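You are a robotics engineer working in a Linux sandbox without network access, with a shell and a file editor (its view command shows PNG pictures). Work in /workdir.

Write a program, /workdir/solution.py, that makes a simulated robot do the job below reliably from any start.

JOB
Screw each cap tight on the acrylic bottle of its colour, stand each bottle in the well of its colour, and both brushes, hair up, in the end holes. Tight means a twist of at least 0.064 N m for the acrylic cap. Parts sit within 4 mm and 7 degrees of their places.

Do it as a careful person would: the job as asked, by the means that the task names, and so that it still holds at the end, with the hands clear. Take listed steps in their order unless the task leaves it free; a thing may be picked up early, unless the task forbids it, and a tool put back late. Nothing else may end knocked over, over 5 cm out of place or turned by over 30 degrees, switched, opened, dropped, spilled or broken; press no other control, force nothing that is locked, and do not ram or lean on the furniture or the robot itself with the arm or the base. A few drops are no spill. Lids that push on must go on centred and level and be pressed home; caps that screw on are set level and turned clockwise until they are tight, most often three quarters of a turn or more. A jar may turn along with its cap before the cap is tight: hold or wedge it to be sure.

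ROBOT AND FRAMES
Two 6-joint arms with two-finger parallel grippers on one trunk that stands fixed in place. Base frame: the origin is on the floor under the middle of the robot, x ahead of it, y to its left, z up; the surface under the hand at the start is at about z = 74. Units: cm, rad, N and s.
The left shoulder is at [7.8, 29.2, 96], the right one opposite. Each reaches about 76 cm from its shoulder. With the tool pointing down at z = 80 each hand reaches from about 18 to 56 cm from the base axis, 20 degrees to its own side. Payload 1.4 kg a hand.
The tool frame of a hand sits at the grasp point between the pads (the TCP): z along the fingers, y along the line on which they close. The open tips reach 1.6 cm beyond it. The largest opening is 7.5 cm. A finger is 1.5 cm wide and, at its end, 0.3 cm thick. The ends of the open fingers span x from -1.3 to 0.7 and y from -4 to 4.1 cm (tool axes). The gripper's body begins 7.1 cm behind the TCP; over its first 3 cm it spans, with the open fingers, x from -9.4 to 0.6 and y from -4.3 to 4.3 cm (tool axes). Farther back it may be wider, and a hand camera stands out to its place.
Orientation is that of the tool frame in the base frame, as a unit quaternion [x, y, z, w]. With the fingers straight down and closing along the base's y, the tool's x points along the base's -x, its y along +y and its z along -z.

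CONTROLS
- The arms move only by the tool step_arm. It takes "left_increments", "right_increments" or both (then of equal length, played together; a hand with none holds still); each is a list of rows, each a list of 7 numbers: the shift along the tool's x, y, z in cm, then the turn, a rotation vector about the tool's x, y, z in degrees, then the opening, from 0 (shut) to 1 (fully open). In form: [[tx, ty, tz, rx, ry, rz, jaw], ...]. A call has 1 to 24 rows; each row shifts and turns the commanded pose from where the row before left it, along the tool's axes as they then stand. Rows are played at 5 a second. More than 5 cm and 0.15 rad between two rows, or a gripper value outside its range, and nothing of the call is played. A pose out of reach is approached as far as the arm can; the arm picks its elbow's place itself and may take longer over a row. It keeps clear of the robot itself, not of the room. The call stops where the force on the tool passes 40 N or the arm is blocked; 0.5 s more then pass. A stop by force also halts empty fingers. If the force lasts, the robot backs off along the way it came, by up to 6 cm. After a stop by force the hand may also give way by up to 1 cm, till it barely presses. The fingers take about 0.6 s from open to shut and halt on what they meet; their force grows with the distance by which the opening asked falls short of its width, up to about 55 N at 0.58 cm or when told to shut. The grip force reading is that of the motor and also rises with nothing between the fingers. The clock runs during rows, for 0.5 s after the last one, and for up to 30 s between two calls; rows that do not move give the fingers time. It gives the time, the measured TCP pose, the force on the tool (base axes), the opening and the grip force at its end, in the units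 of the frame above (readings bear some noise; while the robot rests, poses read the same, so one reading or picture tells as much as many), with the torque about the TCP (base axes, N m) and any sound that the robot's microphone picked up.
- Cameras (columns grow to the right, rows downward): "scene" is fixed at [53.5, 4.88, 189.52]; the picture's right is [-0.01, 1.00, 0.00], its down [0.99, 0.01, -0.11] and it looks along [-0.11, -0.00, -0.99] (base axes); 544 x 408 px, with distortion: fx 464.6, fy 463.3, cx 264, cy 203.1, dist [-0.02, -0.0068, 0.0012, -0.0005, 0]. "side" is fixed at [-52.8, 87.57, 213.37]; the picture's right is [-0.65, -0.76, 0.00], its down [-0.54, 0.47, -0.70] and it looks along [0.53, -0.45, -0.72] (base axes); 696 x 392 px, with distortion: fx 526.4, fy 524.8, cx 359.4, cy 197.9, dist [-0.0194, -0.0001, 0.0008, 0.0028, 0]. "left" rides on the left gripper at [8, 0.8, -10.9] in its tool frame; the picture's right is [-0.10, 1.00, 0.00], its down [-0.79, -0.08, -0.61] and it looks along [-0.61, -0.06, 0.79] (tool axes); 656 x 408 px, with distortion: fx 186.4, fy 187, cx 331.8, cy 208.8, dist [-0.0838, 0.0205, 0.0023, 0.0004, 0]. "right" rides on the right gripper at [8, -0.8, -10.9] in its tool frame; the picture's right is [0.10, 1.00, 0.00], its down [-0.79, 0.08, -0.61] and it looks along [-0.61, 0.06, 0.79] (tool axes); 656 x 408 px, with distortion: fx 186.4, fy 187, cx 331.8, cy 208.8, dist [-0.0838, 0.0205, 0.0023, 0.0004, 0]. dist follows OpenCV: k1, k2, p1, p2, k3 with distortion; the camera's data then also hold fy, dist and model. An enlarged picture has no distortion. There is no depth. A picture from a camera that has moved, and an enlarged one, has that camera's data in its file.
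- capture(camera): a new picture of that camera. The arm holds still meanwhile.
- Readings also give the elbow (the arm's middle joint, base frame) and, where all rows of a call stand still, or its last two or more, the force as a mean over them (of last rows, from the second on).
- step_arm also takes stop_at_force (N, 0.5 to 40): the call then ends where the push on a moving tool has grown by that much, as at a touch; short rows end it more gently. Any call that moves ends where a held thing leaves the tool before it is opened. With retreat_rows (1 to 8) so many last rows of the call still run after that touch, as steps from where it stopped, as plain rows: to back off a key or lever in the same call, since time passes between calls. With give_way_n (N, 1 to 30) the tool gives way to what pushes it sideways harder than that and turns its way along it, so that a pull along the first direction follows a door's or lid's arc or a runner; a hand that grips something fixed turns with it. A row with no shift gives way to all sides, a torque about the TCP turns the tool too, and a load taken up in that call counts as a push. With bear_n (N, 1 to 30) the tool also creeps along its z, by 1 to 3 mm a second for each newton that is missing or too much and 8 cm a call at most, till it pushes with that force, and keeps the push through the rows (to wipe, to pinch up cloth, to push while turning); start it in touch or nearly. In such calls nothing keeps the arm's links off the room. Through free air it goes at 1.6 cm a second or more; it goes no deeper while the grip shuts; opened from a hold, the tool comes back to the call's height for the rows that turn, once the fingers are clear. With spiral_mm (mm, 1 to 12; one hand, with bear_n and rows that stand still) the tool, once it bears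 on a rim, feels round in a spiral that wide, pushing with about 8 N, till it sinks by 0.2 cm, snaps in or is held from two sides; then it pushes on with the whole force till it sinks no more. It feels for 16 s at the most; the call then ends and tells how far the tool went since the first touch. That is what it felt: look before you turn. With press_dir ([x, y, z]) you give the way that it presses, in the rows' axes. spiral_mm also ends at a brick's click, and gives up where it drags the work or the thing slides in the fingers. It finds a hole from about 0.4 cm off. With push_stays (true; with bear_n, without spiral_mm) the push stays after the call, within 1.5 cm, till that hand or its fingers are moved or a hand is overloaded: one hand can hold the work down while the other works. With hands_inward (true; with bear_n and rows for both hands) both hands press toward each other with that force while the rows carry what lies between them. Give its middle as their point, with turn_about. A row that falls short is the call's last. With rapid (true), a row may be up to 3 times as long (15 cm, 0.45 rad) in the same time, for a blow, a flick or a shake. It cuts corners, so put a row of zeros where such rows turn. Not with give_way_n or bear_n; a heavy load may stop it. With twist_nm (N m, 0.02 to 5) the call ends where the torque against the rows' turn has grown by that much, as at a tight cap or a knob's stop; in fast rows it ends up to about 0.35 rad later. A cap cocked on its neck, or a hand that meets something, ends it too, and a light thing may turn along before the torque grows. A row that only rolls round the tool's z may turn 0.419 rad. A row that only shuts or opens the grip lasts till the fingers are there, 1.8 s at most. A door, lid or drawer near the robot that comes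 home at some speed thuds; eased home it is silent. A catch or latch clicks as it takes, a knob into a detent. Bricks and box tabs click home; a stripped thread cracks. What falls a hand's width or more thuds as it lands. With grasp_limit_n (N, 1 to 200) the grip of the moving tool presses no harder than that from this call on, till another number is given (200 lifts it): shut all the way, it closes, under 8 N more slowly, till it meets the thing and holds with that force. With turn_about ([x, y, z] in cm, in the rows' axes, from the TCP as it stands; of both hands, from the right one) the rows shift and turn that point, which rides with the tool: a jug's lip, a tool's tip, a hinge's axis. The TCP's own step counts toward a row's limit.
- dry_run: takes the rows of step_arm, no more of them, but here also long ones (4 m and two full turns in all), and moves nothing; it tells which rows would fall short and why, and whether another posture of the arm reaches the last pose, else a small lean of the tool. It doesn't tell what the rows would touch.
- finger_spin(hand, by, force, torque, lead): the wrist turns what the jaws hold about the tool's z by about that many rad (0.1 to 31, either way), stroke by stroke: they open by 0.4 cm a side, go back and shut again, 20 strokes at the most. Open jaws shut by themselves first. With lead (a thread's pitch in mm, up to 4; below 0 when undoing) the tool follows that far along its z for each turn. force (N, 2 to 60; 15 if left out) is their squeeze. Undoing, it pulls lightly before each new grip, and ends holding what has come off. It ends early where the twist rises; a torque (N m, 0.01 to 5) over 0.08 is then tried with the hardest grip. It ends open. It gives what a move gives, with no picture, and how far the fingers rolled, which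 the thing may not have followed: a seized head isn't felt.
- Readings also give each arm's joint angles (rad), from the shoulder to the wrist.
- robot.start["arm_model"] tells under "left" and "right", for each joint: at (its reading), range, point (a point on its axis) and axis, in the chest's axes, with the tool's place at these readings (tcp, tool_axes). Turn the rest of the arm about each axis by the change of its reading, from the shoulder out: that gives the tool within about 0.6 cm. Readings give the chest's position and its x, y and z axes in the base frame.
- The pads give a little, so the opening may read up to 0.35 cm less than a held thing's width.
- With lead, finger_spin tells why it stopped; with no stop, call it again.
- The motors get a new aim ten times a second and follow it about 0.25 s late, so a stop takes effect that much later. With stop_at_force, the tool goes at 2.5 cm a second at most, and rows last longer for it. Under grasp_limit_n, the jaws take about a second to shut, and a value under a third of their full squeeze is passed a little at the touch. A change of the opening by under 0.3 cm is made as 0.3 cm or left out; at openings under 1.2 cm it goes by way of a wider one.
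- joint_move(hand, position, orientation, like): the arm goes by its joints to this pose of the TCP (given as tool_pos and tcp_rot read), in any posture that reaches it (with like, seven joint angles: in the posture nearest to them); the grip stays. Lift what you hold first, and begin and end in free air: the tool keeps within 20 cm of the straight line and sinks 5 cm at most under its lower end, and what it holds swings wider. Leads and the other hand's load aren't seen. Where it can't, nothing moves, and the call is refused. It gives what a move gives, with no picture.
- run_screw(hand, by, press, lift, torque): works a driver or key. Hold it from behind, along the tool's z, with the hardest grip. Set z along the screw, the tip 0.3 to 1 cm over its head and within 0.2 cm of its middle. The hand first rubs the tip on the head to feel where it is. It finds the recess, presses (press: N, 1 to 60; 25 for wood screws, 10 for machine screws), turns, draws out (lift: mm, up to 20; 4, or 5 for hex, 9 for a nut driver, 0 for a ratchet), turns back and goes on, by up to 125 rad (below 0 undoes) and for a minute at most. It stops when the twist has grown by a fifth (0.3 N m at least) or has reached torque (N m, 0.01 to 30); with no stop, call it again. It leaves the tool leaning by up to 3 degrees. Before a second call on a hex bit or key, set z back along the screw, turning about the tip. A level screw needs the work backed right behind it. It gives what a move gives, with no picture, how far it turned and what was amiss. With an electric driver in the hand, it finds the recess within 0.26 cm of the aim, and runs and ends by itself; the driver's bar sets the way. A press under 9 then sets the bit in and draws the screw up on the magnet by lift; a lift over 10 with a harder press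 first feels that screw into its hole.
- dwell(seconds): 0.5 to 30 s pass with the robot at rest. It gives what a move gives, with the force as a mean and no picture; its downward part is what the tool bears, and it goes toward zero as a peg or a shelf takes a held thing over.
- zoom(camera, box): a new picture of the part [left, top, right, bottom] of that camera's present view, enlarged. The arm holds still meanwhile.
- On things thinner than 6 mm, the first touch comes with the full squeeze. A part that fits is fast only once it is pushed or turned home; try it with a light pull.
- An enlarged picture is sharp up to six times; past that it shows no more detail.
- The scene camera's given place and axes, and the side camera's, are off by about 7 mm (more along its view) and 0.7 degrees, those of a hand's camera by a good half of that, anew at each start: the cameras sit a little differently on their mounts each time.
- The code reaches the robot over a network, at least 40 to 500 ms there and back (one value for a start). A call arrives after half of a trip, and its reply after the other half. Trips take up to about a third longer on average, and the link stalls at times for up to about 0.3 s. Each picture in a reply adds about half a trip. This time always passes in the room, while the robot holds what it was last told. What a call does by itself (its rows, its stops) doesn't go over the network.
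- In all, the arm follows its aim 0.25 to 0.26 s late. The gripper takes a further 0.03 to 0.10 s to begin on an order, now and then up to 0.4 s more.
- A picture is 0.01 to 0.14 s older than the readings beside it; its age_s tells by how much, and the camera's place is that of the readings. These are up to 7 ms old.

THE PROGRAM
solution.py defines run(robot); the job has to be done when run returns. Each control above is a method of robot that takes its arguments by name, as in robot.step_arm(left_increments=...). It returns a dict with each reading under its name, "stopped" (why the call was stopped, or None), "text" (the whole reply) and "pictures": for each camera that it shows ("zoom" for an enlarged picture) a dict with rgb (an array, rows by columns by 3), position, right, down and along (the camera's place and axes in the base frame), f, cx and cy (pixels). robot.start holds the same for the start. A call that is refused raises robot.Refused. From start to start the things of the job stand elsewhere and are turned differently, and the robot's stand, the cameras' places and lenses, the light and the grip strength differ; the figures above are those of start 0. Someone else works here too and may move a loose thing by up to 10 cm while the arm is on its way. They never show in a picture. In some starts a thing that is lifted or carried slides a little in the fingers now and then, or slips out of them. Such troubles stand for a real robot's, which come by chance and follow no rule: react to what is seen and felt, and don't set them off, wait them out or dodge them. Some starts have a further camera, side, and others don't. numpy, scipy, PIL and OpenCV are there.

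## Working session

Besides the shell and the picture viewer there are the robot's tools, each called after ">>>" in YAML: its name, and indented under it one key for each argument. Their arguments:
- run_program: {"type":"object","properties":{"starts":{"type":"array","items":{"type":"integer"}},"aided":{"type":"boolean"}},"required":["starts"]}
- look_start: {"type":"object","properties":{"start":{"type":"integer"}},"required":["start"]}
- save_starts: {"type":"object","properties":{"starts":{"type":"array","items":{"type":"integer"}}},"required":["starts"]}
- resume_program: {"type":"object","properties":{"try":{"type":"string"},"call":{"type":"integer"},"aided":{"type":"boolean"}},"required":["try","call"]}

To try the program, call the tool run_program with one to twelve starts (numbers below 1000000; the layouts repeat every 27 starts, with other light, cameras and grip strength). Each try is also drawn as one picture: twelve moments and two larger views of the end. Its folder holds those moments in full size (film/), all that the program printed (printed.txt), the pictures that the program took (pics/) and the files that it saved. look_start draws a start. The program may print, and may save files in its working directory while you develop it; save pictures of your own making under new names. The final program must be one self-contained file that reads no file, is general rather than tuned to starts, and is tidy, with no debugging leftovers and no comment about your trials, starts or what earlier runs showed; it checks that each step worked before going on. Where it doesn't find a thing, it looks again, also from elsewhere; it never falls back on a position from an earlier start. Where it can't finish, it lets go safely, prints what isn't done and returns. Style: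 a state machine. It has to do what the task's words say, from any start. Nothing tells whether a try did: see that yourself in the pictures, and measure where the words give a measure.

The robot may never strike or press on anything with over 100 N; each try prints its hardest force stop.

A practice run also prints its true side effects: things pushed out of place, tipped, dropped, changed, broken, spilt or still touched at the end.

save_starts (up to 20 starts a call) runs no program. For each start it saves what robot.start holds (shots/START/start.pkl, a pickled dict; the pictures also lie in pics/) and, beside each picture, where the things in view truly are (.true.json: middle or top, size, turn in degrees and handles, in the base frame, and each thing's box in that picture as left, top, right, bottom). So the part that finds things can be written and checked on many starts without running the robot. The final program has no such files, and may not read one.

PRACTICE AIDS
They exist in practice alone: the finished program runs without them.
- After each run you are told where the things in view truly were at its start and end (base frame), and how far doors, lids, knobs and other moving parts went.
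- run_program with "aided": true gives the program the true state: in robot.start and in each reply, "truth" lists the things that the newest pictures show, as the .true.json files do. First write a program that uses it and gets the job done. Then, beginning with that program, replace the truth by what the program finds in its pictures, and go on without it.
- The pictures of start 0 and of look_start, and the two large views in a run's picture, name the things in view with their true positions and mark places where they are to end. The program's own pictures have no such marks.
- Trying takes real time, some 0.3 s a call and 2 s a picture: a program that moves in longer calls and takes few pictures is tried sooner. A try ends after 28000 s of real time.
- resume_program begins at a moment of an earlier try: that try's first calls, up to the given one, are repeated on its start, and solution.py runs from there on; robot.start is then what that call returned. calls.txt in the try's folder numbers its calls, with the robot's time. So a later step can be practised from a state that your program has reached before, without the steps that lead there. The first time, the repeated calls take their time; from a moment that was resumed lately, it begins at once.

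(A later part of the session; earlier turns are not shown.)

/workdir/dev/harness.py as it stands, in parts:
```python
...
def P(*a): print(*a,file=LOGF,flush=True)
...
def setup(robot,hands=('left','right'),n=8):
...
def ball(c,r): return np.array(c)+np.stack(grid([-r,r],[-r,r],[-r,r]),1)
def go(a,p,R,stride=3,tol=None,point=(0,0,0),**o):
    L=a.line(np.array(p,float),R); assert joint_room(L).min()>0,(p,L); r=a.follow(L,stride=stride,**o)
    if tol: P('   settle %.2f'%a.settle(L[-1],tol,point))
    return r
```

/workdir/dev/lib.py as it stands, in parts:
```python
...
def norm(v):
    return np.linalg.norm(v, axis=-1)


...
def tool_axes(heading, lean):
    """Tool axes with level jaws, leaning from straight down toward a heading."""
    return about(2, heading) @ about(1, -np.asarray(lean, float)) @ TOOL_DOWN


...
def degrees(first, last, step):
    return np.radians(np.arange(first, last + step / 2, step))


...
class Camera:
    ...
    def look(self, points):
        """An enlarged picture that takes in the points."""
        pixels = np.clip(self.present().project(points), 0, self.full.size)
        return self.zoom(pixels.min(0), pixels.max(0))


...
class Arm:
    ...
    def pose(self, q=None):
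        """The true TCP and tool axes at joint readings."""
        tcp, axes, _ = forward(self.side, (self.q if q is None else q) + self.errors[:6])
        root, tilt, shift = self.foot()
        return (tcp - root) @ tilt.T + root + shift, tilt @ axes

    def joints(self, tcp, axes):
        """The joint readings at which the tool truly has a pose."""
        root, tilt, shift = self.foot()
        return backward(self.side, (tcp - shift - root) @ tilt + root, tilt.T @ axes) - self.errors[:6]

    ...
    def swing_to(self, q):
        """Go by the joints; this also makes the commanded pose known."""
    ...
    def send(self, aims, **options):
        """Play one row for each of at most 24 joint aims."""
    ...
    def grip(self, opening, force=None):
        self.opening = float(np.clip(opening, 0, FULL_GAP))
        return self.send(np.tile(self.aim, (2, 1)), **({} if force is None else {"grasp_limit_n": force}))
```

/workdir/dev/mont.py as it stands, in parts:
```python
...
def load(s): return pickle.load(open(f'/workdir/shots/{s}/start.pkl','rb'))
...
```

```bash
cd /workdir; cat dev/harness.py dev/exp4.py dev/build.sh dev/tile.py dev/truth.py dev/mont.py
```

```text
import pickle, time
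np.set_printoptions(precision=2,suppress=True,linewidth=200)
LOGF=open('log.txt','w')
def P(*a): print(*a,file=LOGF,flush=True)
def park_q(arm): return backward(arm.side,np.array([6,54.*arm.side,101]),tool_axes(np.pi/2*arm.side,0.0))
def calib_poses(arm,stand,rng,n=8):
    N=1500
    axes=tool_axes(rng.uniform(-1.5,1.5,N),rng.uniform(-.15,1.0,N))@about(0,rng.uniform(-.4,.4,N))
    look=axes@[-.17,0,.985]; cam=stand.at(np.c_[np.zeros(N),rng.uniform(-6,6,N),np.full(N,3.)])-look*rng.uniform(21,30,(N,1))
    tcp=cam-axes@arm.camera.mount_place; q=arm.joints(tcp,axes)
    good=(joint_room(q)>.12)&(tcp[:,2]>90)&(cam[:,2]>92)&(stand.local(tcp)[:,0]<5)&(look[:,2]<-.6)
    q=q[good]; ch=[np.argmin(norm(q-q.mean(0)))]
    while len(ch)<n: ch.append(np.argmax(norm((q[:,None]-q[ch])*[2,1,1,1,1.5,.7]).min(1)))
    return q[ch]
def setup(robot,hands=('left','right'),n=8):
    rng=np.random.default_rng(0)
    arms={h:Arm(robot,h) for h in ('left','right')}
    for a in arms.values(): a.swing_to(park_q(a))
    T=[t for t in robot.start['truth'] if t['name']=='paint stand'][0]
    stand=Stand(*T['centre'][:2],np.radians(T['yaw']+90))
    for h in hands:
        a=arms[h]; views=[]
        for q in calib_poses(a,stand,rng,n):
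            a.swing_to(q); a.read(robot.dwell(seconds=0.5)); v=a.camera.look(stand.corners(3 if len(views)<2 else 1)); p0,R0=v.place,v.axes
            okk=stand.locate_camera(v,(.05,.7) if not views else (.015,.4),rng)
            if okk: views.append(v); rms=a.calibrate(views)
            P(h,okk,'pred err',v.place-p0,np.degrees(to_vector(v.axes@R0.T)),'rms %.2f'%rms)
        P(h,np.degrees(a.errors[:6]),a.errors[6:9],np.degrees(a.errors[9:14]),a.errors[14:])
        a.views=views; a.swing_to(park_q(a))
    return arms,stand,rng
def brief(r,h): return {k:v for k,v in r.items() if k not in('text','pictures','truth','short') and not k.startswith(('right' if h=='left' else 'left','chest')) and not any(w in k for w in('elbow','joint','tcp_rot','tool_pos'))}
def things(r,name): return [t for t in r['truth'] if t['name']==name]
def near(robot,name,p,cam='scene'):
    r=robot.capture(camera=cam); t=min(things(r,name),key=lambda t:norm(np.array(t['centre'][:2])-p[:2])); return t['centre'],t['yaw'],t['tilt']
def ball(c,r): return np.array(c)+np.stack(grid([-r,r],[-r,r],[-r,r]),1)
def go(a,p,R,stride=3,tol=None,point=(0,0,0),**o):
    L=a.line(np.array(p,float),R); assert joint_room(L).min()>0,(p,L); r=a.follow(L,stride=stride,**o)
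    if tol: P('   settle %.2f'%a.settle(L[-1],tol,point))
    return r
def run(robot):
    arms,stand,rng=setup(robot,('left','right'))
    a=arms['left']; b=arms['right']; h='left'; R=tool_axes(0,0)
    cap=np.array([40.3,18.3,75.65]); bot=np.array([47.3,35.9,74.6])
    def state(tag,r=None):
        P(tag,a.pose()[0],brief(r,h) if r else ''); a.camera.look(ball(a.pose()[0]+[0,0,-3],3))
        P('     cap',near(robot,'acrylic cap',a.pose()[0],'left'),'bottle',near(robot,'acrylic bottle',a.pose()[0],'left'))
    a.swing_to(a.joints(np.array([40.3,18.3,92]),R)); a.grip(4.5)
    go(a,[40.3,18.3,79.5],R,tol=.08); a.camera.look(ball(cap,2.5))
    go(a,[40.3,18.3,76.6],R,stride=1,tol=.08); r=a.grip(0,15); state('grip',r)
    go(a,[40.3,18.3,88],R); go(a,[47.3,35.9,88],R); go(a,[47.3,35.9,86.0],R,stride=1,tol=.06); state('above')
    r=go(a,[47.3,35.9,83.0],R,stride=.2,stop_at_force=5); state('down',r)
    r=a.send(np.tile(a.aim,(5,1)),bear_n=6); state('bear',r)
    for k in range(3):
        r=a.read(robot.finger_spin(hand=h,by=3.2,force=15,torque=.1,lead=3)); a.aim=a.q; state('spin',r); P(r['text'][-300:])
    a.opening=5; go(a,[47.3,35.9,90],R); state('up')
#!/bin/bash
# build.sh [extra files]: parts + extras -> solution.py ; parts -> dev/lib.py
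cd /workdir
python3 - "$@" <<'P'
import sys,glob
src='\n\n\n'.join(open(f).read().strip('\n') for f in sorted(glob.glob('parts/*.py')))+'\n'
open('dev/lib.py','w').write(src)
open('solution.py','w').write(src+''.join('\n\n'+open(f).read() for f in sys.argv[1:]))
P
python3 -m py_compile solution.py
import cv2,numpy as np,sys
def tile(ims,cols,out,labels=None,scale=1.0):
    ims=[cv2.imread(i) if isinstance(i,str) else i for i in ims]
    if scale!=1: ims=[cv2.resize(i,None,fx=scale,fy=scale,interpolation=cv2.INTER_AREA if scale<1 else cv2.INTER_CUBIC) for i in ims]
    h=max(i.shape[0] for i in ims); w=max(i.shape[1] for i in ims)
    rows=(len(ims)+cols-1)//cols
    M=np.zeros((rows*h,cols*w,3),np.uint8)
    for k,i in enumerate(ims):
        if i.ndim==2: i=cv2.cvtColor(i,cv2.COLOR_GRAY2BGR)
        r,c=divmod(k,cols); M[r*h:r*h+i.shape[0],c*w:c*w+i.shape[1]]=i
        if labels: cv2.putText(M,str(labels[k]),(c*w+4,r*h+16),0,0.5,(0,255,255),1)
    cv2.imwrite(out,M)
if __name__=='__main__':
    out,cols,scale=sys.argv[1],int(sys.argv[2]),float(sys.argv[3]); fs=sys.argv[4:]
    tile(fs,cols,out,[f.split('/')[-1][:-4] for f in fs],scale)
import json,glob,numpy as np
def truth(s):
    out=[]
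    for f in sorted(glob.glob(f'/workdir/shots/{s}/pics/*.true.json')):
        for t in json.load(open(f))['things']:
            if not any(o['name']==t['name'] and np.allclose(o['centre'],t['centre'],atol=.15) for o in out): out.append(t)
    return out
if __name__=='__main__':
  for s in range(30):
    T=truth(s)
    print('==',s)
    for n in ['acrylic bottle','acrylic cap','shader brush','paint stand','painting board']:
        print('  ',n[-6:],' '.join('(%g,%g,%g%s%s)'%(*t['centre'],(' y%g'%t['yaw']) if (t['tilt'] or n[:3]!='acr') else '',(' T%g'%t['tilt']) if t['tilt'] else '') for t in T if t['name']==n))
    o=[t for t in T if t['name'] not in ['acrylic bottle','acrylic cap','shader brush','paint stand','painting board']]
    if o: print(o)
import pickle,cv2,numpy as np,sys
def load(s): return pickle.load(open(f'/workdir/shots/{s}/start.pkl','rb'))
if __name__=='__main__':
    for k in range(3):
        ims=[]
        for s in range(k*9,k*9+9):
            im=load(s)['pictures']['scene']['rgb'][:,:,::-1].copy()
            im=cv2.resize(im,(544,408))
            cv2.putText(im,str(s),(5,25),0,0.9,(0,255,255),2)
            ims.append(im)
        m=np.vstack([np.hstack(ims[i*3:i*3+3]) for i in range(3)])
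        cv2.imwrite(f'view/mont{k}.png',m)
```

View /workdir/start0/pics/000_scene.png

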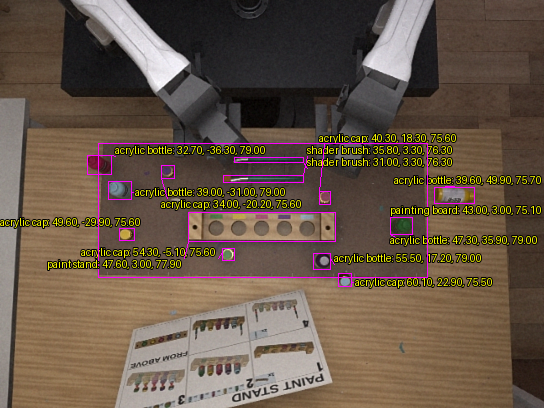

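```bash
cd /workdir; cat runs/009_start0/log.txt | cut -c1-400; ls runs/009_start0 runs/009_start0/pics | head -80; python3 dev/truth.py | head -60
```

```text
left True pred err [ 0.93 -0.13 -0.32] [1.18 2.62 1.48] rms 0.06
left True pred err [ 0.23  0.64 -0.02] [0.49 0.28 0.24] rms 0.19
left True pred err [ 0.01 -0.12 -0.01] [-0.09 -0.13  0.39] rms 0.52
left True pred err [ 0.14 -0.02 -0.29] [-0.26 -0.06  0.11] rms 0.61
left True pred err [0.08 0.15 0.14] [ 0.04  0.2  -0.35] rms 0.87
left True pred err [-0.09 -0.07 -0.25] [-0.02 -0.03  0.01] rms 0.90
left True pred err [ 0.09  0.01 -0.12] [0.24 0.2  0.15] rms 0.90
left True pred err [ 0.14  0.04 -0.02] [0.07 0.2  0.06] rms 0.92
left [-0.52  0.06  0.21  2.74 -0.47  1.15] [ 1.1  -0.1  -0.28] [ 0.38 -0.18 -0.26 -0.21 -0.  ] [-0.45 -0.23  0.56]
right True pred err [ 0.05 -0.61 -0.35] [-0.9   1.14  1.29] rms 0.03
right True pred err [ 0.1  -0.18  0.19] [-0.18 -0.25 -0.27] rms 0.29
right True pred err [ 0.08 -0.06 -0.22] [-0.16 -0.46  0.14] rms 0.54
right True pred err [-0.12 -0.09 -0.14] [-0.08 -0.13 -0.25] rms 0.63
right True pred err [ 0.13 -0.09 -0.17] [0.08 0.08 0.02] rms 0.71
right True pred err [0.18 0.02 0.1 ] [-0.24 -0.1   0.02] rms 0.77
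right True pred err [-0.06 -0.02 -0.05] [0.04 0.05 0.03] rms 0.74
right True pred err [ 0.05 -0.06  0.03] [-0.02  0.1  -0.16] rms 0.73
right [-0.2   0.25  0.4   0.62 -0.93 -0.89] [ 0.36 -0.18 -0.05] [-0.57 -0.41 -0.23  0.07 -0.01] [ 0.1  -0.12  0.04]
   settle 0.05
   settle 0.03
grip [40.21 18.36 76.79] {'stopped': None, 't': 70.6, 'left_ft_force': [0.7, 0.4, 0.1], 'left_mean force': [-0.52, 0.17, -0.66], 'left_moment': [-0.07, 0.0, 0.05], 'left_finger_gap': 2.71, 'left_gripper_force': 14.4}
     cap ([40.3, 18.3, 75.7], 126.0, 0) bottle ([55.5, 17.2, 79.0], -157.0, 0)
   settle 0.04
above [47.27 35.88 85.99] 
     cap ([47.3, 35.8, 84.7], 126.0, 1) bottle ([47.3, 35.9, 79.0], 0.0, 0)
down [47.32 35.85 85.83] {'stopped': "stopped in row 3 (left hand): the force on the tool changed by as much as was asked; the commanded pose now lies on the row's line, as far along as the tool got", 't': 80.9, 'left_ft_force': [-0.7, 0.3, -0.7], 'left_moment': [-0.01, 0.05, -0.04], 'left_finger_gap': 2.71, 'left_gripper_force': 14.3, 'stopped in row 3 (left hand)': "the force on the tool changed
     cap ([47.4, 35.8, 84.6], 126.0, 1) bottle ([47.3, 35.9, 79.0], 0.0, 0)
bear [47.03 35.96 85.46] {'stopped': None, 't': 82.7, 'left_ft_force': [5.9, 0.9, 10.3], 'left_mean force': [0.72, 0.78, 5.55], 'left_moment': [0.01, 0.16, -0.01], 'left_finger_gap': 2.71, 'left_gripper_force': 14.0}
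     cap ([47.1, 35.9, 84.4], 126.0, 1) bottle ([47.1, 36.0, 79.1], 0.0, 3)
spin [47.03 36.5  84.37] {'stopped': 'the arm has no room for the strokes', 't': 120.1, 'left_ft_force': [5.8, 1.3, 0.0], 'left_moment': [-0.03, 0.04, 0.02], 'left_finger_gap': 2.71, 'left_gripper_force': 12.1, 'fingers rolled': 1.222, 'strokes': 5}
     cap ([46.9, 36.1, 84.0], 58.0, 1) bottle ([46.8, 36.1, 79.0], -31.0, 1)
_gripper_force: 0.1
right_joint angles: [-1.574, 0.052, 0.0, 1.655, 1.431, 1.566, -0.01]
right_elbow: [6.0, -33.39, 122.38]
chest position: [0.01, -0.0, 96.0]
chest axes: [[1.0, 0.0, 0.0], [0.0, 1.0, 0.0], [0.0, 0.0, 1.0]]
fingers rolled: 1.222
strokes: 5
stopped: the arm has no room for the strokes
spin [47.23 35.7  83.95] {'stopped': 'the arm has no room for the strokes', 't': 145.6, 'left_ft_force': [6.6, 0.7, 0.7], 'left_moment': [-0.06, 0.02, 0.03], 'left_finger_gap': 2.73, 'left_gripper_force': 12.8, 'fingers rolled': 0.052, 'strokes': 3}
     cap ([47.2, 35.6, 84.0], 60.0, 3) bottle ([47.0, 35.6, 79.1], -29.0, 3)
_gripper_force: 0.1
right_joint angles: [-1.574, 0.051, 0.0, 1.655, 1.431, 1.566, -0.01]
right_elbow: [6.0, -33.39, 122.38]
chest position: [0.01, -0.0, 96.0]
chest axes: [[1.0, 0.0, 0.0], [0.0, 1.0, 0.0], [0.0, 0.0, 1.0]]
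fingers rolled: 0.052
strokes: 3
stopped: the arm has no room for the strokes
spin [46.71 34.86 83.21] {'stopped': 'the arm has no room for the strokes', 't': 169.8, 'left_ft_force': [6.1, 0.5, -1.0], 'left_moment': [-0.03, 0.02, 0.06], 'left_finger_gap': 3.13, 'left_gripper_force': 12.8, 'fingers rolled': 0.052, 'strokes': 3}
     cap ([46.8, 35.4, 84.0], 57.0, 1) bottle ([46.9, 35.3, 79.0], -32.0, 1)
_gripper_force: 0.0
right_joint angles: [-1.574, 0.051, 0.0, 1.655, 1.431, 1.566, -0.01]
right_elbow: [6.0, -33.39, 122.38]
chest position: [0.01, -0.0, 96.0]
chest axes: [[1.0, 0.0, 0.0], [0.0, 1.0, 0.0], [0.0, 0.0, 1.0]]
fingers rolled: 0.052
strokes: 3
stopped: the arm has no room for the strokes
up [47.31 35.9  90.03] 
     cap ([47.0, 35.2, 83.9], 57.0, 0) bottle ([47.0, 35.2, 79.0], -32.0, 0)
runs/009_start0:
calls.txt
film
film.png
log.txt
pics
printed.txt
solution.py

runs/009_start0/pics:
000_left.json
000_left.png
000_right.json
000_right.png
000_scene.json
000_scene.png
000_side.json
000_side.png
006_zoom.json
006_zoom.png
009_zoom.json
009_zoom.png
013_zoom.json
013_zoom.png
016_zoom.json
016_zoom.png
020_zoom.json
020_zoom.png
023_zoom.json
023_zoom.png
027_zoom.json
027_zoom.png
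030_zoom.json
030_zoom.png
035_zoom.json
035_zoom.png
039_zoom.json
039_zoom.png
042_zoom.json
042_zoom.png
046_zoom.json
046_zoom.png
049_zoom.json
049_zoom.png
053_zoom.json
053_zoom.png
056_zoom.json
056_zoom.png
060_zoom.json
060_zoom.png
067_zoom.json
067_zoom.png
077_zoom.json
077_zoom.png
078_left.json
078_left.png
079_left.json
079_left.png
088_zoom.json
088_zoom.png
089_left.json
089_left.png
090_left.json
090_left.png
092_zoom.json
092_zoom.png
093_left.json
093_left.png
094_left.json
094_left.png
097_zoom.json
097_zoom.png
098_left.json
098_left.png
099_left.json
099_left.png
102_zoom.json
102_zoom.png
103_left.json
103_left.png
== 0
   bottle (39,-31,79) (55.5,17.2,79) (32.7,-36.3,79) (39.6,49.9,75.7 y176 T90) (47.3,35.9,79)
   ic cap (60.1,22.9,75.5 y9 T22) (34,-20.2,75.6) (40.3,18.3,75.6) (49.6,-29.9,75.6) (54.3,-5.1,75.6)
    brush (31,3.3,76.3 y-1 T90) (35.8,3.3,76.3 y-1 T90)
    stand (47.6,3,77.9 y-90)
    board (43,3,75.1 y-90)
== 1
   bottle (28.8,-26.7,79) (40.6,17.3,79) (54.8,-22.6,79) (35.3,37.7,79) (30.9,28.3,79)
   ic cap (45.7,22.7,75.6) (60,1.3,75.5 y-79 T26) (45.2,29.4,75.6) (26,-0.1,75.5 y169 T26) (48.7,-27.1,75.6)
    brush (31,3.3,76.3 y-1 T90) (35.8,3.3,76.3 y-1 T90)
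    stand (47.6,3,77.9 y-90)
    board (43,3,75.1 y-90)
== 2
   bottle (57.5,-4.3,79) (40.7,41.3,79) (30.7,-35,79) (33.7,27.5,79) (50.5,33.1,79)
   ic cap (32.1,-11,75.6) (39.5,-31,75.6) (56.4,19,75.6) (32.8,-17.4,75.6) (41.4,-19.4,75.6)
    brush (31,3.3,76.3 y-1 T90) (35.8,3.3,76.3 y-1 T90)
    stand (47.6,3,77.9 y-90)
    board (43,3,75.1 y-90)
== 3
   bottle (63.1,-0.4,79) (54.3,41,79) (39.6,-32.8,79) (51.8,28.1,79) (35.9,27.6,79)
   ic cap (40,43.4,75.6 y177 T26) (63.8,-10.6,75.6) (35,37.8,75.6) (55.2,-19.7,75.6) (55.7,-29.3,75.6)
    brush (36,3.3,76.3 y-1 T90) (40.8,3.3,76.3 y-1 T90)
    stand (52.6,3,77.9 y-90)
    board (48,3,75.1 y-90)
== 4
   bottle (26.4,-21.4,79) (51.9,17.5,79) (27,-11.7,79) (31,33.4,79) (51.4,36.2,79)
   ic cap (55,26.3,75.5 y-22 T25) (20.5,-18.6,75.4 y-142 T16) (30.6,43.2,75.6) (35.5,-13.6,75.6) (21,8.9,75.5 y-61 T23)
    brush (26,8.3,76.3 y-1 T90) (30.8,8.3,76.3 y-1 T90)
    stand (42.6,8,77.9 y-90)
    board (38,8,75.1 y-90)
[{'name': 'paint stand leaflet', 'centre': [69.7, -1.3, 87.3], 'size': [42.0, 19.3, 26.5], 'yaw': -99.0, 'tilt': 0, 'foot_top_z': [74.0, 100.5], 'box': [88, 246, 294, 390]}]
== 5
   bottle (54.4,-15.8,79) (29.6,10.1,79) (47.2,-30.7,79) (49.6,31.7,79) (56.1,17.7,79)
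   ic cap (55.5,1.8,75.6) (49.7,-41.6,75.6) (47.5,15.8,75.6) (48.4,-35.5,75.6) (39.8,-47.7,75.5 y85 T20)
    brush (31,-6.7,76.3 y-1 T90) (35.8,-6.7,76.3 y-1 T90)
    stand (47.6,-7,77.9 y-90)
    board (43,-7,75.1 y-90)
== 6
   bottle (27,-5.4,79) (31.7,55.2,75.7 y175 T90) (31.5,-12.6,79) (32.6,34.3,79) (48.9,15.6,79)
   ic cap (20.6,40,75.6) (17.3,-7.5,75.6) (39.4,39.6,75.6) (31,-17.3,75.6) (24.3,-21.1,75.6)
    brush (21,8.3,76.3 y-1 T90) (25.8,8.3,76.3 y-1 T90)
    stand (37.6,8,77.9 y-90)
    board (33,8,75.1 y-90)
[{'name': 'paint stand leaflet', 'centre': [67.9, 11.7, 87.3], 'size': [42.0, 19.3, 26.5], 'yaw': -82.0, 'tilt': 0, 'foot_top_z': [74.0, 100.5], 'box': [159, 230, 335, 374]}]
== 7
   bottle (27.4,-16.2,79) (57.9,-2.5,79) (39.3,-17.8,79) (41.2,20.1,79) (36.3,30.8,79)
   ic cap (26.9,16.4,75.6) (57.4,-11.6,75.6) (31.7,23.1,75.6) (28.2,-25.5,75.6) (36.1,-25,75.6)
    brush (31,-1.7,76.3 y-1 T90) (35.8,-1.7,76.3 y-1 T90)
    stand (47.6,-2,77.9 y-90)
    board (43,-2,75.1 y-90)
== 8
   bottle (61.7,3.9,79) (61.5,30.5,79) (45.3,-16.2,79) (53.8,47.6,79) (37.5,33.8,79)
   ic cap (30.6,-1.9,75.4 y4 T18) (47.9,-32.6,75.5 y33 T22) (31,12.3,75.5 y-162 T25) (34.8,-15.1,75.6) (51.3,-24.9,75.6)
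    brush (36,8.3,76.3 y-1 T90) (40.8,8.3,76.3 y-1 T90)
    stand (52.6,8,77.9 y-90)
    board (48,8,75.1 y-90)
== 9
   bottle (37,-26,79) (24.3,26.7,79) (26.2,-30.2,79) (43.4,43.7,79) (26.2,47.7,79)
   ic cap (35.3,10.2,75.6) (52,-4.1,75.6) (39.9,38,75.6) (35,-31.7,75.6) (33.9,-12.3,75.6)
    brush (26,8.3,76.3 y-1 T90) (30.8,8.3,76.3 y-1 T90)Exception ignored on flushing sys.stdout:
BrokenPipeError: [Errno 32] Broken pipe
```

```bash
cd /workdir; cat >> dev/harness.py <<'E'
class Counting:
    """robot wrapper that counts calls (for resume_program) """
    def __init__(s,robot,n=0): s.__dict__.update(r=robot,n=n,start=robot.start,Refused=robot.Refused,last=None)
    def __getattr__(s,k):
        f=getattr(s.r,k)
        def g(**kw):
            s.n+=1; s.last=f(**kw); return s.last
        return g
def save_state(name,robot,obj):
    class Pk(pickle.Pickler):
        def persistent_id(s,o):
            if o is robot: return 'robot'
            if isinstance(o,type) and globals().get(o.__name__) is o: return 'cls:'+o.__name__
    with open('/workdir/dev/ck_%s.pkl'%name,'wb') as f: Pk(f).dump(obj)
    print('checkpoint',name,'after call',robot.n)
def load_state(name,robot):
    class Up(pickle.Unpickler):
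        def persistent_load(s,p): return robot if p=='robot' else globals()[p[4:]]
    return Up(open('/workdir/dev/ck_%s.pkl'%name,'rb')).load()
def tr(robot,name,p):
    c=[t for t in robot.last['truth'] if t['name']==name]
    if not c: return None
    t=min(c,key=lambda t:norm(np.array(t['centre'][:2])-p[:2])); return t['centre'],t['yaw'],t['tilt']
E
cat > dev/exp5.py <<'E'
def run(robot):
    robot=Counting(robot)
    arms,stand,rng=setup(robot,('left','right'))
    a=arms['left']; b=arms['right']; h='left'
    for x in arms.values(): x.views=None
    save_state('s6cal',robot,(arms,stand))
    cap=np.array([20.6,40,75.65]); bot=np.array([27,-5.4,74.6])
    def state(tag,r=None):
        a.camera.look(ball(a.pose()[0]+[0,0,-3],4.5))
        P(tag,a.pose()[0],'roll %.1f'%np.degrees(a.q[5]),(r['left_ft_force'],r['left_moment'],r['left_finger_gap'],r['stopped'],r.get('sound')) if r else '','\n        cap',tr(robot,'acrylic cap',a.pose()[0]),'bottle',tr(robot,'acrylic bottle',a.pose()[0]))
    R=tool_axes(0.6,0)
    a.swing_to(a.joints(cap+[0,0,16],R)); a.grip(4.5)
    go(a,cap+[0,0,4],R,tol=.08)
    go(a,[*cap[:2],76.7],R,stride=1,tol=.08); r=a.grip(0,15); state('grip',r)
    hd=np.arctan2(bot[1]-30,bot[0]-6); R=tool_axes(hd+1.7,0)
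    go(a,[*cap[:2],90],tool_axes(.6,0)); go(a,[*bot[:2],90],R); go(a,[*bot[:2],86.0],R,stride=1,tol=.05); state('above')
    save_state('s6above',robot,(arms,stand))
    for z in (85.6,85.3,85.0,84.7):
        r=go(a,[*bot[:2],z],R,stride=.5); state('down %.1f'%z,r)
    z=84.7
    for stroke in range(4):
        for k in range(1,7):
            R=tool_axes(hd+1.7-k*.55,0); z-=.015
            r=go(a,[*bot[:2],z],R,stride=3); state('turn %d %d'%(stroke,k),r)
        a.grip(3.8); R=tool_axes(hd+1.7,0)
        go(a,[*bot[:2],z+.3],tool_axes(hd,0)); go(a,[*bot[:2],z+.3],R,tol=.06); r=a.grip(0,15); state('regrip',r)
    a.grip(4.5); go(a,[*bot[:2],90],R); state('up')
E
dev/build.sh dev/harness.py dev/exp5.py
```

```text
(no output)
```

>>> run_program:
  starts: [6]
  aided: true

```text
start 6: the program ran to its end; ended at 274 s after 169 calls; force stops 0; side effects: none; picture: runs/010_start6/film.png
truly, at the start (base frame, cm): acrylic bottle middle [27.0, -5.4, 79.0], turned -63.0 degrees; acrylic bottle middle [31.7, 55.2, 75.7], turned 175.0 degrees; acrylic bottle middle [31.5, -12.6, 79.0], turned -87.0 degrees; acrylic bottle middle [32.6, 34.3, 79.0], turned 108.0 degrees; acrylic bottle middle [48.9, 15.6, 79.0], turned 77.0 degrees; shader brush middle [21.0, 8.3, 76.3], turned -1.0 degrees; shader brush middle [25.8, 8.3, 76.3], turned -1.0 degrees; acrylic cap middle [20.6, 40.0, 75.6], turned -118.0 degrees; acrylic cap middle [17.3, -7.5, 75.6], turned -109.0 degrees; acrylic cap middle [39.4, 39.6, 75.6], turned -145.0 degrees; acrylic cap middle [31.0, -17.3, 75.6], turned 104.0 degrees; acrylic cap middle [24.3, -21.1, 75.6], turned -56.0 degrees; paint stand middle [37.6, 8.0, 77.9], turned -90.0 degrees; painting board middle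 [33.0, 8.0, 75.1], turned -90.0 degrees; paint stand leaflet middle [67.9, 11.7, 87.3], turned -82.0 degrees
truly, at the end (base frame, cm): acrylic bottle middle [26.7, -6.0, 79.0], turned -34.0 degrees; acrylic bottle middle [31.7, 55.2, 75.7], turned 175.0 degrees; acrylic bottle middle [31.5, -12.6, 79.0], turned -87.0 degrees; acrylic bottle middle [32.6, 34.3, 79.0], turned 108.0 degrees; acrylic bottle middle [48.9, 15.6, 79.0], turned 77.0 degrees; shader brush middle [21.0, 8.3, 76.3], turned -1.0 degrees; shader brush middle [25.8, 8.3, 76.3], turned -1.0 degrees; acrylic cap middle [26.7, -6.0, 83.6], turned -147.0 degrees; acrylic cap middle [17.3, -7.5, 75.6], turned -109.0 degrees; acrylic cap middle [39.4, 39.6, 75.6], turned -145.0 degrees; acrylic cap middle [31.0, -17.3, 75.6], turned 104.0 degrees; acrylic cap middle [24.3, -21.1, 75.6], turned -56.0 degrees; painting board middle [33.0, 8.0, 75.1], turned -90.0 degrees; paint stand middle [37.6, 8.0, 77.9], turned -90.0 degrees; paint stand leaflet middle [67.9, 11.7, 87.3], turned -82.0 degrees
checkpoint s6cal after call 52
checkpoint s6above after call 75
```

```bash
cd /workdir; tail -n +19 runs/010_start6/log.txt | paste -sd' ' | sed 's/ \(turn\|down\|regrip\|above\|up\|grip\) /\n\1 /g; s/  */ /g' | cut -c1-260; sed -n '48,80p' runs/010_start6/calls.txt | cut -c1-160
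```

```text
 settle 0.05 settle 0.07
grip [20.61 39.87 76.72] roll -2.4 ([-1.8, -0.1, 0.8], [-0.01, -0.02, -0.02], 2.73, None, None) cap ([20.7, 39.8, 75.7], -119.0, 0) bottle ([32.6, 34.3, 79.0], 108.0, 0) settle 0.11
above [27.07 -5.48 86.07] roll 87.6 cap ([27.0, -5.5, 85.1], -115.0, 1) bottle ([27.0, -5.4, 79.0], -63.0, 0)
down 85.6 [26.89 -5.45 85.63] roll 87.8 ([0.3, 0.2, 2.4], [0.01, 0.04, -0.05], 2.73, None, None) cap ([27.0, -5.4, 84.7], -115.0, 1) bottle ([27.0, -5.4, 79.0], -63.0, 0)
down 85.3 [26.98 -5.34 85.36] roll 87.6 ([0.1, 0.2, 2.6], [0.06, -0.04, 0.04], 2.73, None, None) cap ([27.0, -5.4, 84.4], -115.0, 1) bottle ([27.0, -5.4, 79.0], -63.0, 0)
down 85.0 [27. -5.43 85.12] roll 87.6 ([-1.0, 1.8, 1.7], [0.07, 0.03, -0.02], 2.73, None, None) cap ([27.0, -5.4, 84.2], -115.0, 1) bottle ([27.0, -5.4, 79.0], -63.0, 0)
down 84.7 [27.06 -5.41 84.88] roll 87.7 ([1.0, -1.3, 6.8], [0.06, 0.02, -0.11], 2.73, None, None) cap ([27.0, -5.4, 84.0], -115.0, 1) bottle ([27.0, -5.4, 79.0], -63.0, 1)
turn 0 1 [27.09 -5.53 84.86] roll 57.1 ([-2.8, 5.8, 3.6], [-0.07, -0.08, 0.07], 2.73, None, None) cap ([27.2, -5.5, 84.0], -146.0, 0) bottle ([27.2, -5.5, 79.0], -75.0, 0)
turn 0 2 [26.99 -5.62 84.85] roll 27.9 ([-4.4, 5.5, 4.5], [-0.05, -0.02, 0.08], 2.73, None, None) cap ([27.1, -5.5, 83.9], -178.0, 1) bottle ([27.1, -5.6, 79.0], -81.0, 1)
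turn 0 3 [27. -5.61 84.86] roll -0.9 ([-4.0, 7.3, 0.8], [-0.08, 0.02, 0.07], 2.73, None, None) cap ([27.0, -5.5, 83.9], 151.0, 1) bottle ([27.0, -5.5, 79.0], -97.0, 1)
turn 0 4 [27.03 -5.56 84.87] roll -29.5 ([1.8, -3.6, 2.6], [-0.01, 0.01, 0.07], 2.73, None, None) cap ([27.0, -5.3, 83.9], 119.0, 1) bottle ([27.0, -5.4, 79.0], -98.0, 1)
turn 0 5 [27.03 -5.47 84.84] roll -58.7 ([-0.8, 0.0, 2.0], [-0.04, 0.05, 0.09], 2.73, None, None) cap ([27.1, -5.2, 83.9], 88.0, 1) bottle ([27.0, -5.3, 79.0], -104.0, 1)
turn 0 6 [27. -5.21 84.83] roll -89.0 ([2.4, -4.6, 4.6], [-0.02, 0.11, 0.07], 2.73, None, None) cap ([27.2, -4.9, 83.9], 56.0, 1) bottle ([27.1, -4.9, 79.0], -123.0, 1) settle 0.05
regrip [27.07 -5.46 84.98] roll 88.0 ([-1.8, 3.2, 0.6], [-0.04, 0.03, -0.04], 2.71, None, None) cap ([27.3, -5.2, 84.0], 56.0, 2) bottle ([27.2, -5.1, 79.1], -123.0, 2)
turn 1 1 [27.17 -5.35 84.72] roll 57.1 ([-4.1, 6.3, 3.7], [-0.06, -0.04, 0.07], 2.71, None, None) cap ([27.7, -5.2, 83.9], 24.0, 1) bottle ([27.7, -5.1, 79.0], -146.0, 1)
turn 1 2 [27.14 -5.5 84.74] roll 27.3 ([-4.3, 7.5, 2.8], [-0.05, -0.03, 0.07], 2.71, None, None) cap ([27.6, -5.5, 83.9], -7.0, 1) bottle ([27.7, -5.5, 79.0], -162.0, 1)
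turn 1 3 [27.14 -5.51 84.76] roll -1.1 ([-0.3, -0.1, 3.5], [-0.05, -0.03, 0.04], 2.71, None, None) cap ([27.4, -5.7, 83.9], -39.0, 1) bottle ([27.5, -5.7, 79.0], -178.0, 1)
turn 1 4 [27.16 -5.64 84.77] roll -29.8 ([4.5, -6.4, 3.7], [0.05, 0.14, 0.05], 2.71, None, None) cap ([27.3, -5.7, 83.8], -70.0, 1) bottle ([27.4, -5.8, 79.0], 178.0, 1)
turn 1 5 [27.16 -5.64 84.74] roll -59.0 ([3.3, -7.2, 3.1], [0.01, 0.07, 0.02], 2.71, None, None) cap ([27.2, -5.7, 83.8], -102.0, 1) bottle ([27.2, -5.8, 79.0], 171.0, 1)
turn 1 6 [27.09 -5.72 84.73] roll -89.3 ([2.2, -4.7, 2.0], [-0.01, -0.01, 0.07], 2.71, None, None) cap ([27.1, -5.6, 83.8], -133.0, 1) bottle ([27.1, -5.7, 79.0], 165.0, 1) settle 0.09
regrip [26.94 -5.45 84.8 ] roll 87.7 ([4.1, -5.8, 0.9], [0.08, -0.03, -0.01], 2.69, None, None) cap ([26.8, -5.5, 83.8], -132.0, 1) bottle ([26.9, -5.6, 79.0], 166.0, 1)
turn 2 1 [26.81 -5.55 84.7 ] roll 57.3 ([-2.5, 4.3, 3.5], [0.01, -0.02, 0.05], 2.69, None, None) cap ([26.6, -5.5, 83.8], -163.0, 1) bottle ([26.6, -5.5, 79.0], 143.0, 1)
turn 2 2 [26.79 -5.19 84.69] roll 27.5 ([-3.6, 6.0, 0.6], [0.05, 0.04, 0.02], 2.69, None, None) cap ([26.6, -4.9, 83.8], 165.0, 1) bottle ([26.5, -4.9, 79.0], 118.0, 1)
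turn 2 3 [26.93 -5. 84.7 ] roll -1.4 ([-1.9, 2.1, 4.8], [-0.03, -0.06, 0.05], 2.69, None, None) cap ([26.8, -4.5, 83.8], 134.0, 1) bottle ([26.8, -4.5, 79.0], 92.0, 1)
turn 2 4 [26.87 -5.06 84.72] roll -29.7 ([3.6, -7.0, 4.3], [0.06, 0.0, 0.02], 2.69, None, None) cap ([27.0, -4.5, 83.7], 102.0, 1) bottle ([26.9, -4.4, 79.0], 84.0, 1)
turn 2 5 [26.91 -4.98 84.7 ] roll -58.6 ([2.6, -5.4, 4.6], [-0.02, 0.12, 0.05], 2.69, None, None) cap ([27.2, -4.4, 83.7], 71.0, 1) bottle ([27.1, -4.3, 79.0], 76.0, 1)
turn 2 6 [26.87 -4.95 84.66] roll -88.9 ([2.6, -3.5, 5.0], [0.01, 0.07, 0.05], 2.69, None, None) cap ([27.4, -4.5, 83.7], 40.0, 2) bottle ([27.3, -4.4, 79.0], 70.0, 2) settle 0.03
regrip [26.99 -5.47 84.76] roll 88.0 ([0.3, 0.3, 0.5], [-0.01, 0.0, -0.06], 2.73, None, None) cap ([27.7, -4.9, 83.8], 42.0, 0) bottle ([27.7, -4.9, 79.1], 72.0, 0)
turn 3 1 [27.08 -5.45 84.55] roll 57.0 ([-3.7, 5.7, 2.9], [0.02, -0.04, 0.09], 2.73, None, None) cap ([28.0, -5.3, 83.7], 10.0, 0) bottle ([28.0, -5.3, 79.0], 47.0, 0)
turn 3 2 [27.03 -5.5 84.58] roll 27.6 ([4.9, -5.4, 6.1], [0.01, -0.07, 0.08], 2.73, None, None) cap ([27.9, -5.7, 83.7], -22.0, 1) bottle ([27.9, -5.7, 79.0], 26.0, 1)
turn 3 3 [26.94 -5.4 84.57] roll -1.0 ([-4.3, 6.6, 1.8], [-0.05, -0.04, 0.05], 2.73, None, None) cap ([27.5, -5.9, 83.7], -53.0, 0) bottle ([27.5, -5.9, 79.0], 2.0, 0)
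turn 3 4 [27.09 -5.53 84.62] roll -29.8 ([4.5, -7.7, 2.9], [0.03, 0.08, 0.05], 2.73, None, None) cap ([27.3, -6.0, 83.7], -85.0, 1) bottle ([27.3, -6.0, 79.0], -6.0, 1)
turn 3 5 [27.19 -5.64 84.56] roll -58.7 ([3.2, -6.8, 4.3], [-0.07, 0.03, 0.08], 2.73, None, None) cap ([27.1, -6.0, 83.6], -116.0, 1) bottle ([27.1, -6.1, 79.0], -15.0, 1)
turn 3 6 [27.07 -5.8 84.55] roll -89.4 ([3.0, -6.8, 3.2], [0.01, 0.06, 0.06], 2.73, None, None) cap ([26.7, -6.0, 83.6], -148.0, 1) bottle ([26.7, -6.0, 79.0], -35.0, 1) settle 0.02
regrip [26.98 -5.4 84.66] roll 87.3 ([-0.4, 1.7, 0.4], [-0.04, -0.04, 0.0], 2.62, None, None) cap ([26.5, -5.8, 83.7], -147.0, 2) bottle ([26.6, -5.9, 79.0], -34.0, 2)
up [27.16 -5.27 90.09] roll 87.4 cap ([26.7, -6.0, 83.6], -147.0, 0) bottle ([26.7, -6.0, 79.0], -34.0, 0)
48 72.8 s zoom
49 74.9 s joint_move
50 76.3 s dwell
51 76.8 s zoom
52 80.3 s joint_move
53 82.1 s joint_move
54 83.6 s step_arm
55 86.0 s step_arm
56 87.1 s step_arm
57 88.6 s step_arm
58 89.8 s step_arm
59 91.0 s step_arm
60 93.5 s step_arm
61 94.0 s zoom
62 96.6 s step_arm
63 101.3 s step_arm
64 103.2 s step_arm
65 104.4 s step_arm
66 105.5 s step_arm
67 106.7 s step_arm
68 107.8 s step_arm
69 109.0 s step_arm
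70 110.1 s step_arm
71 111.3 s step_arm
72 112.4 s step_arm
73 113.6 s step_arm
74 114.7 s step_arm
75 115.2 s zoom
76 116.6 s step_arm
77 117.0 s zoom
78 118.4 s step_arm
79 118.9 s zoom
80 120.3 s step_arm
```

```bash
cd /workdir; cat > dev/exp6.py <<'E'
def run(robot):
    robot=Counting(robot,75)
    arms,stand=load_state('s6above',robot)
    a=arms['left']; b=arms['right']; h='left'
    bot=np.array([27,-5.4,74.6]); D=[]; last=[None]
    def state(tag,r=None):
        a.camera.look(ball(a.pose()[0]+[0,0,-3],4.5))
        c,bo=tr(robot,'acrylic cap',a.pose()[0]),tr(robot,'acrylic bottle',a.pose()[0])
        rel=(c[1]-bo[1]); 
        if last[0] is not None: rel=last[0]+(rel-last[0]+180)%360-180
        last[0]=rel
        P(tag,a.pose()[0],'roll %.0f'%np.degrees(a.q[5]),r['left_ft_force'],r['left_moment'],r['left_finger_gap'],r['stopped'],r.get('sound'),'cap',*c,'bot',*bo,'REL',rel)
        D.append((a.aim.copy(),a.q.copy(),r['left_ft_force'],r['left_moment'],tag))
    hd=np.arctan2(bot[1]-30,bot[0]-6); R=tool_axes(hd+1.7,0)
    def to(p,R,n):
        q=a.joints(np.array(p),R); return a.send(a.aim+np.linspace(0,1,n+1)[1:,None]*(q-a.aim))
    go(a,[*bot[:2],85.0],R,stride=.5,tol=.05)
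    for z in (84.7,84.4,84.1):
        r=to([*bot[:2],z],R,2); state('down %.1f'%z,r)
    z=84.1
    for stroke in range(5):
        for k in range(1,7):
            R=tool_axes(hd+1.7-k*.55,0); z-=.02
            r=to([*bot[:2],z],R,5); state('turn %d %d'%(stroke,k),r)
        to([*bot[:2],z+.8],R,2)
        a.grip(3.8); R=tool_axes(hd+1.7,0)
        go(a,[*bot[:2],z+.9],tool_axes(hd,0)); go(a,[*bot[:2],z+.9],R,tol=.06); r=a.grip(0,25); state('regrip',r)
        r=to([*bot[:2],z],R,3); state('press',r)
    a.grip(4.5); r=go(a,[*bot[:2],90],R); state('up',r)
    pickle.dump(D,open('D.pkl','wb'))
E
dev/build.sh dev/harness.py dev/exp6.py
```

```text
(no output)
```

>>> resume_program:
  try: "010_start6"
  call: 75
  aided: true

```text
start 6: the program ran to its end; ended at 317 s after 132 calls; force stops 0; side effects: none; picture: runs/011_start6/film.png
truly, at the start (base frame, cm): acrylic bottle middle [27.0, -5.4, 79.0], turned -63.0 degrees; acrylic bottle middle [31.7, 55.2, 75.7], turned 175.0 degrees; acrylic bottle middle [31.5, -12.6, 79.0], turned -87.0 degrees; acrylic bottle middle [32.6, 34.3, 79.0], turned 108.0 degrees; acrylic bottle middle [48.9, 15.6, 79.0], turned 77.0 degrees; shader brush middle [21.0, 8.3, 76.3], turned -1.0 degrees; shader brush middle [25.8, 8.3, 76.3], turned -1.0 degrees; acrylic cap middle [20.6, 40.0, 75.6], turned -118.0 degrees; acrylic cap middle [17.3, -7.5, 75.6], turned -109.0 degrees; acrylic cap middle [39.4, 39.6, 75.6], turned -145.0 degrees; acrylic cap middle [31.0, -17.3, 75.6], turned 104.0 degrees; acrylic cap middle [24.3, -21.1, 75.6], turned -56.0 degrees; paint stand middle [37.6, 8.0, 77.9], turned -90.0 degrees; painting board middle [33.0, 8.0, 75.1], turned -90.0 degrees; paint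 stand leaflet middle [67.9, 11.7, 87.3], turned -82.0 degrees
truly, at the end (base frame, cm): acrylic bottle middle [27.0, -5.3, 79.0], turned 61.0 degrees; acrylic bottle middle [31.7, 55.2, 75.7], turned 175.0 degrees; acrylic bottle middle [31.5, -12.6, 79.0], turned -87.0 degrees; acrylic bottle middle [32.6, 34.3, 79.0], turned 108.0 degrees; acrylic bottle middle [48.9, 15.6, 79.0], turned 77.0 degrees; shader brush middle [21.0, 8.3, 76.3], turned -1.0 degrees; shader brush middle [25.8, 8.3, 76.3], turned -1.0 degrees; acrylic cap middle [27.0, -5.3, 83.4], turned 22.0 degrees; acrylic cap middle [17.3, -7.5, 75.6], turned -109.0 degrees; acrylic cap middle [39.4, 39.6, 75.6], turned -145.0 degrees; acrylic cap middle [31.0, -17.3, 75.6], turned 104.0 degrees; acrylic cap middle [24.3, -21.1, 75.6], turned -56.0 degrees; painting board middle [33.0, 8.0, 75.1], turned -90.0 degrees; paint stand middle [37.6, 8.0, 77.9], turned -90.0 degrees; paint stand leaflet middle [67.9, 11.7, 87.3], turned -82.0 degrees
```

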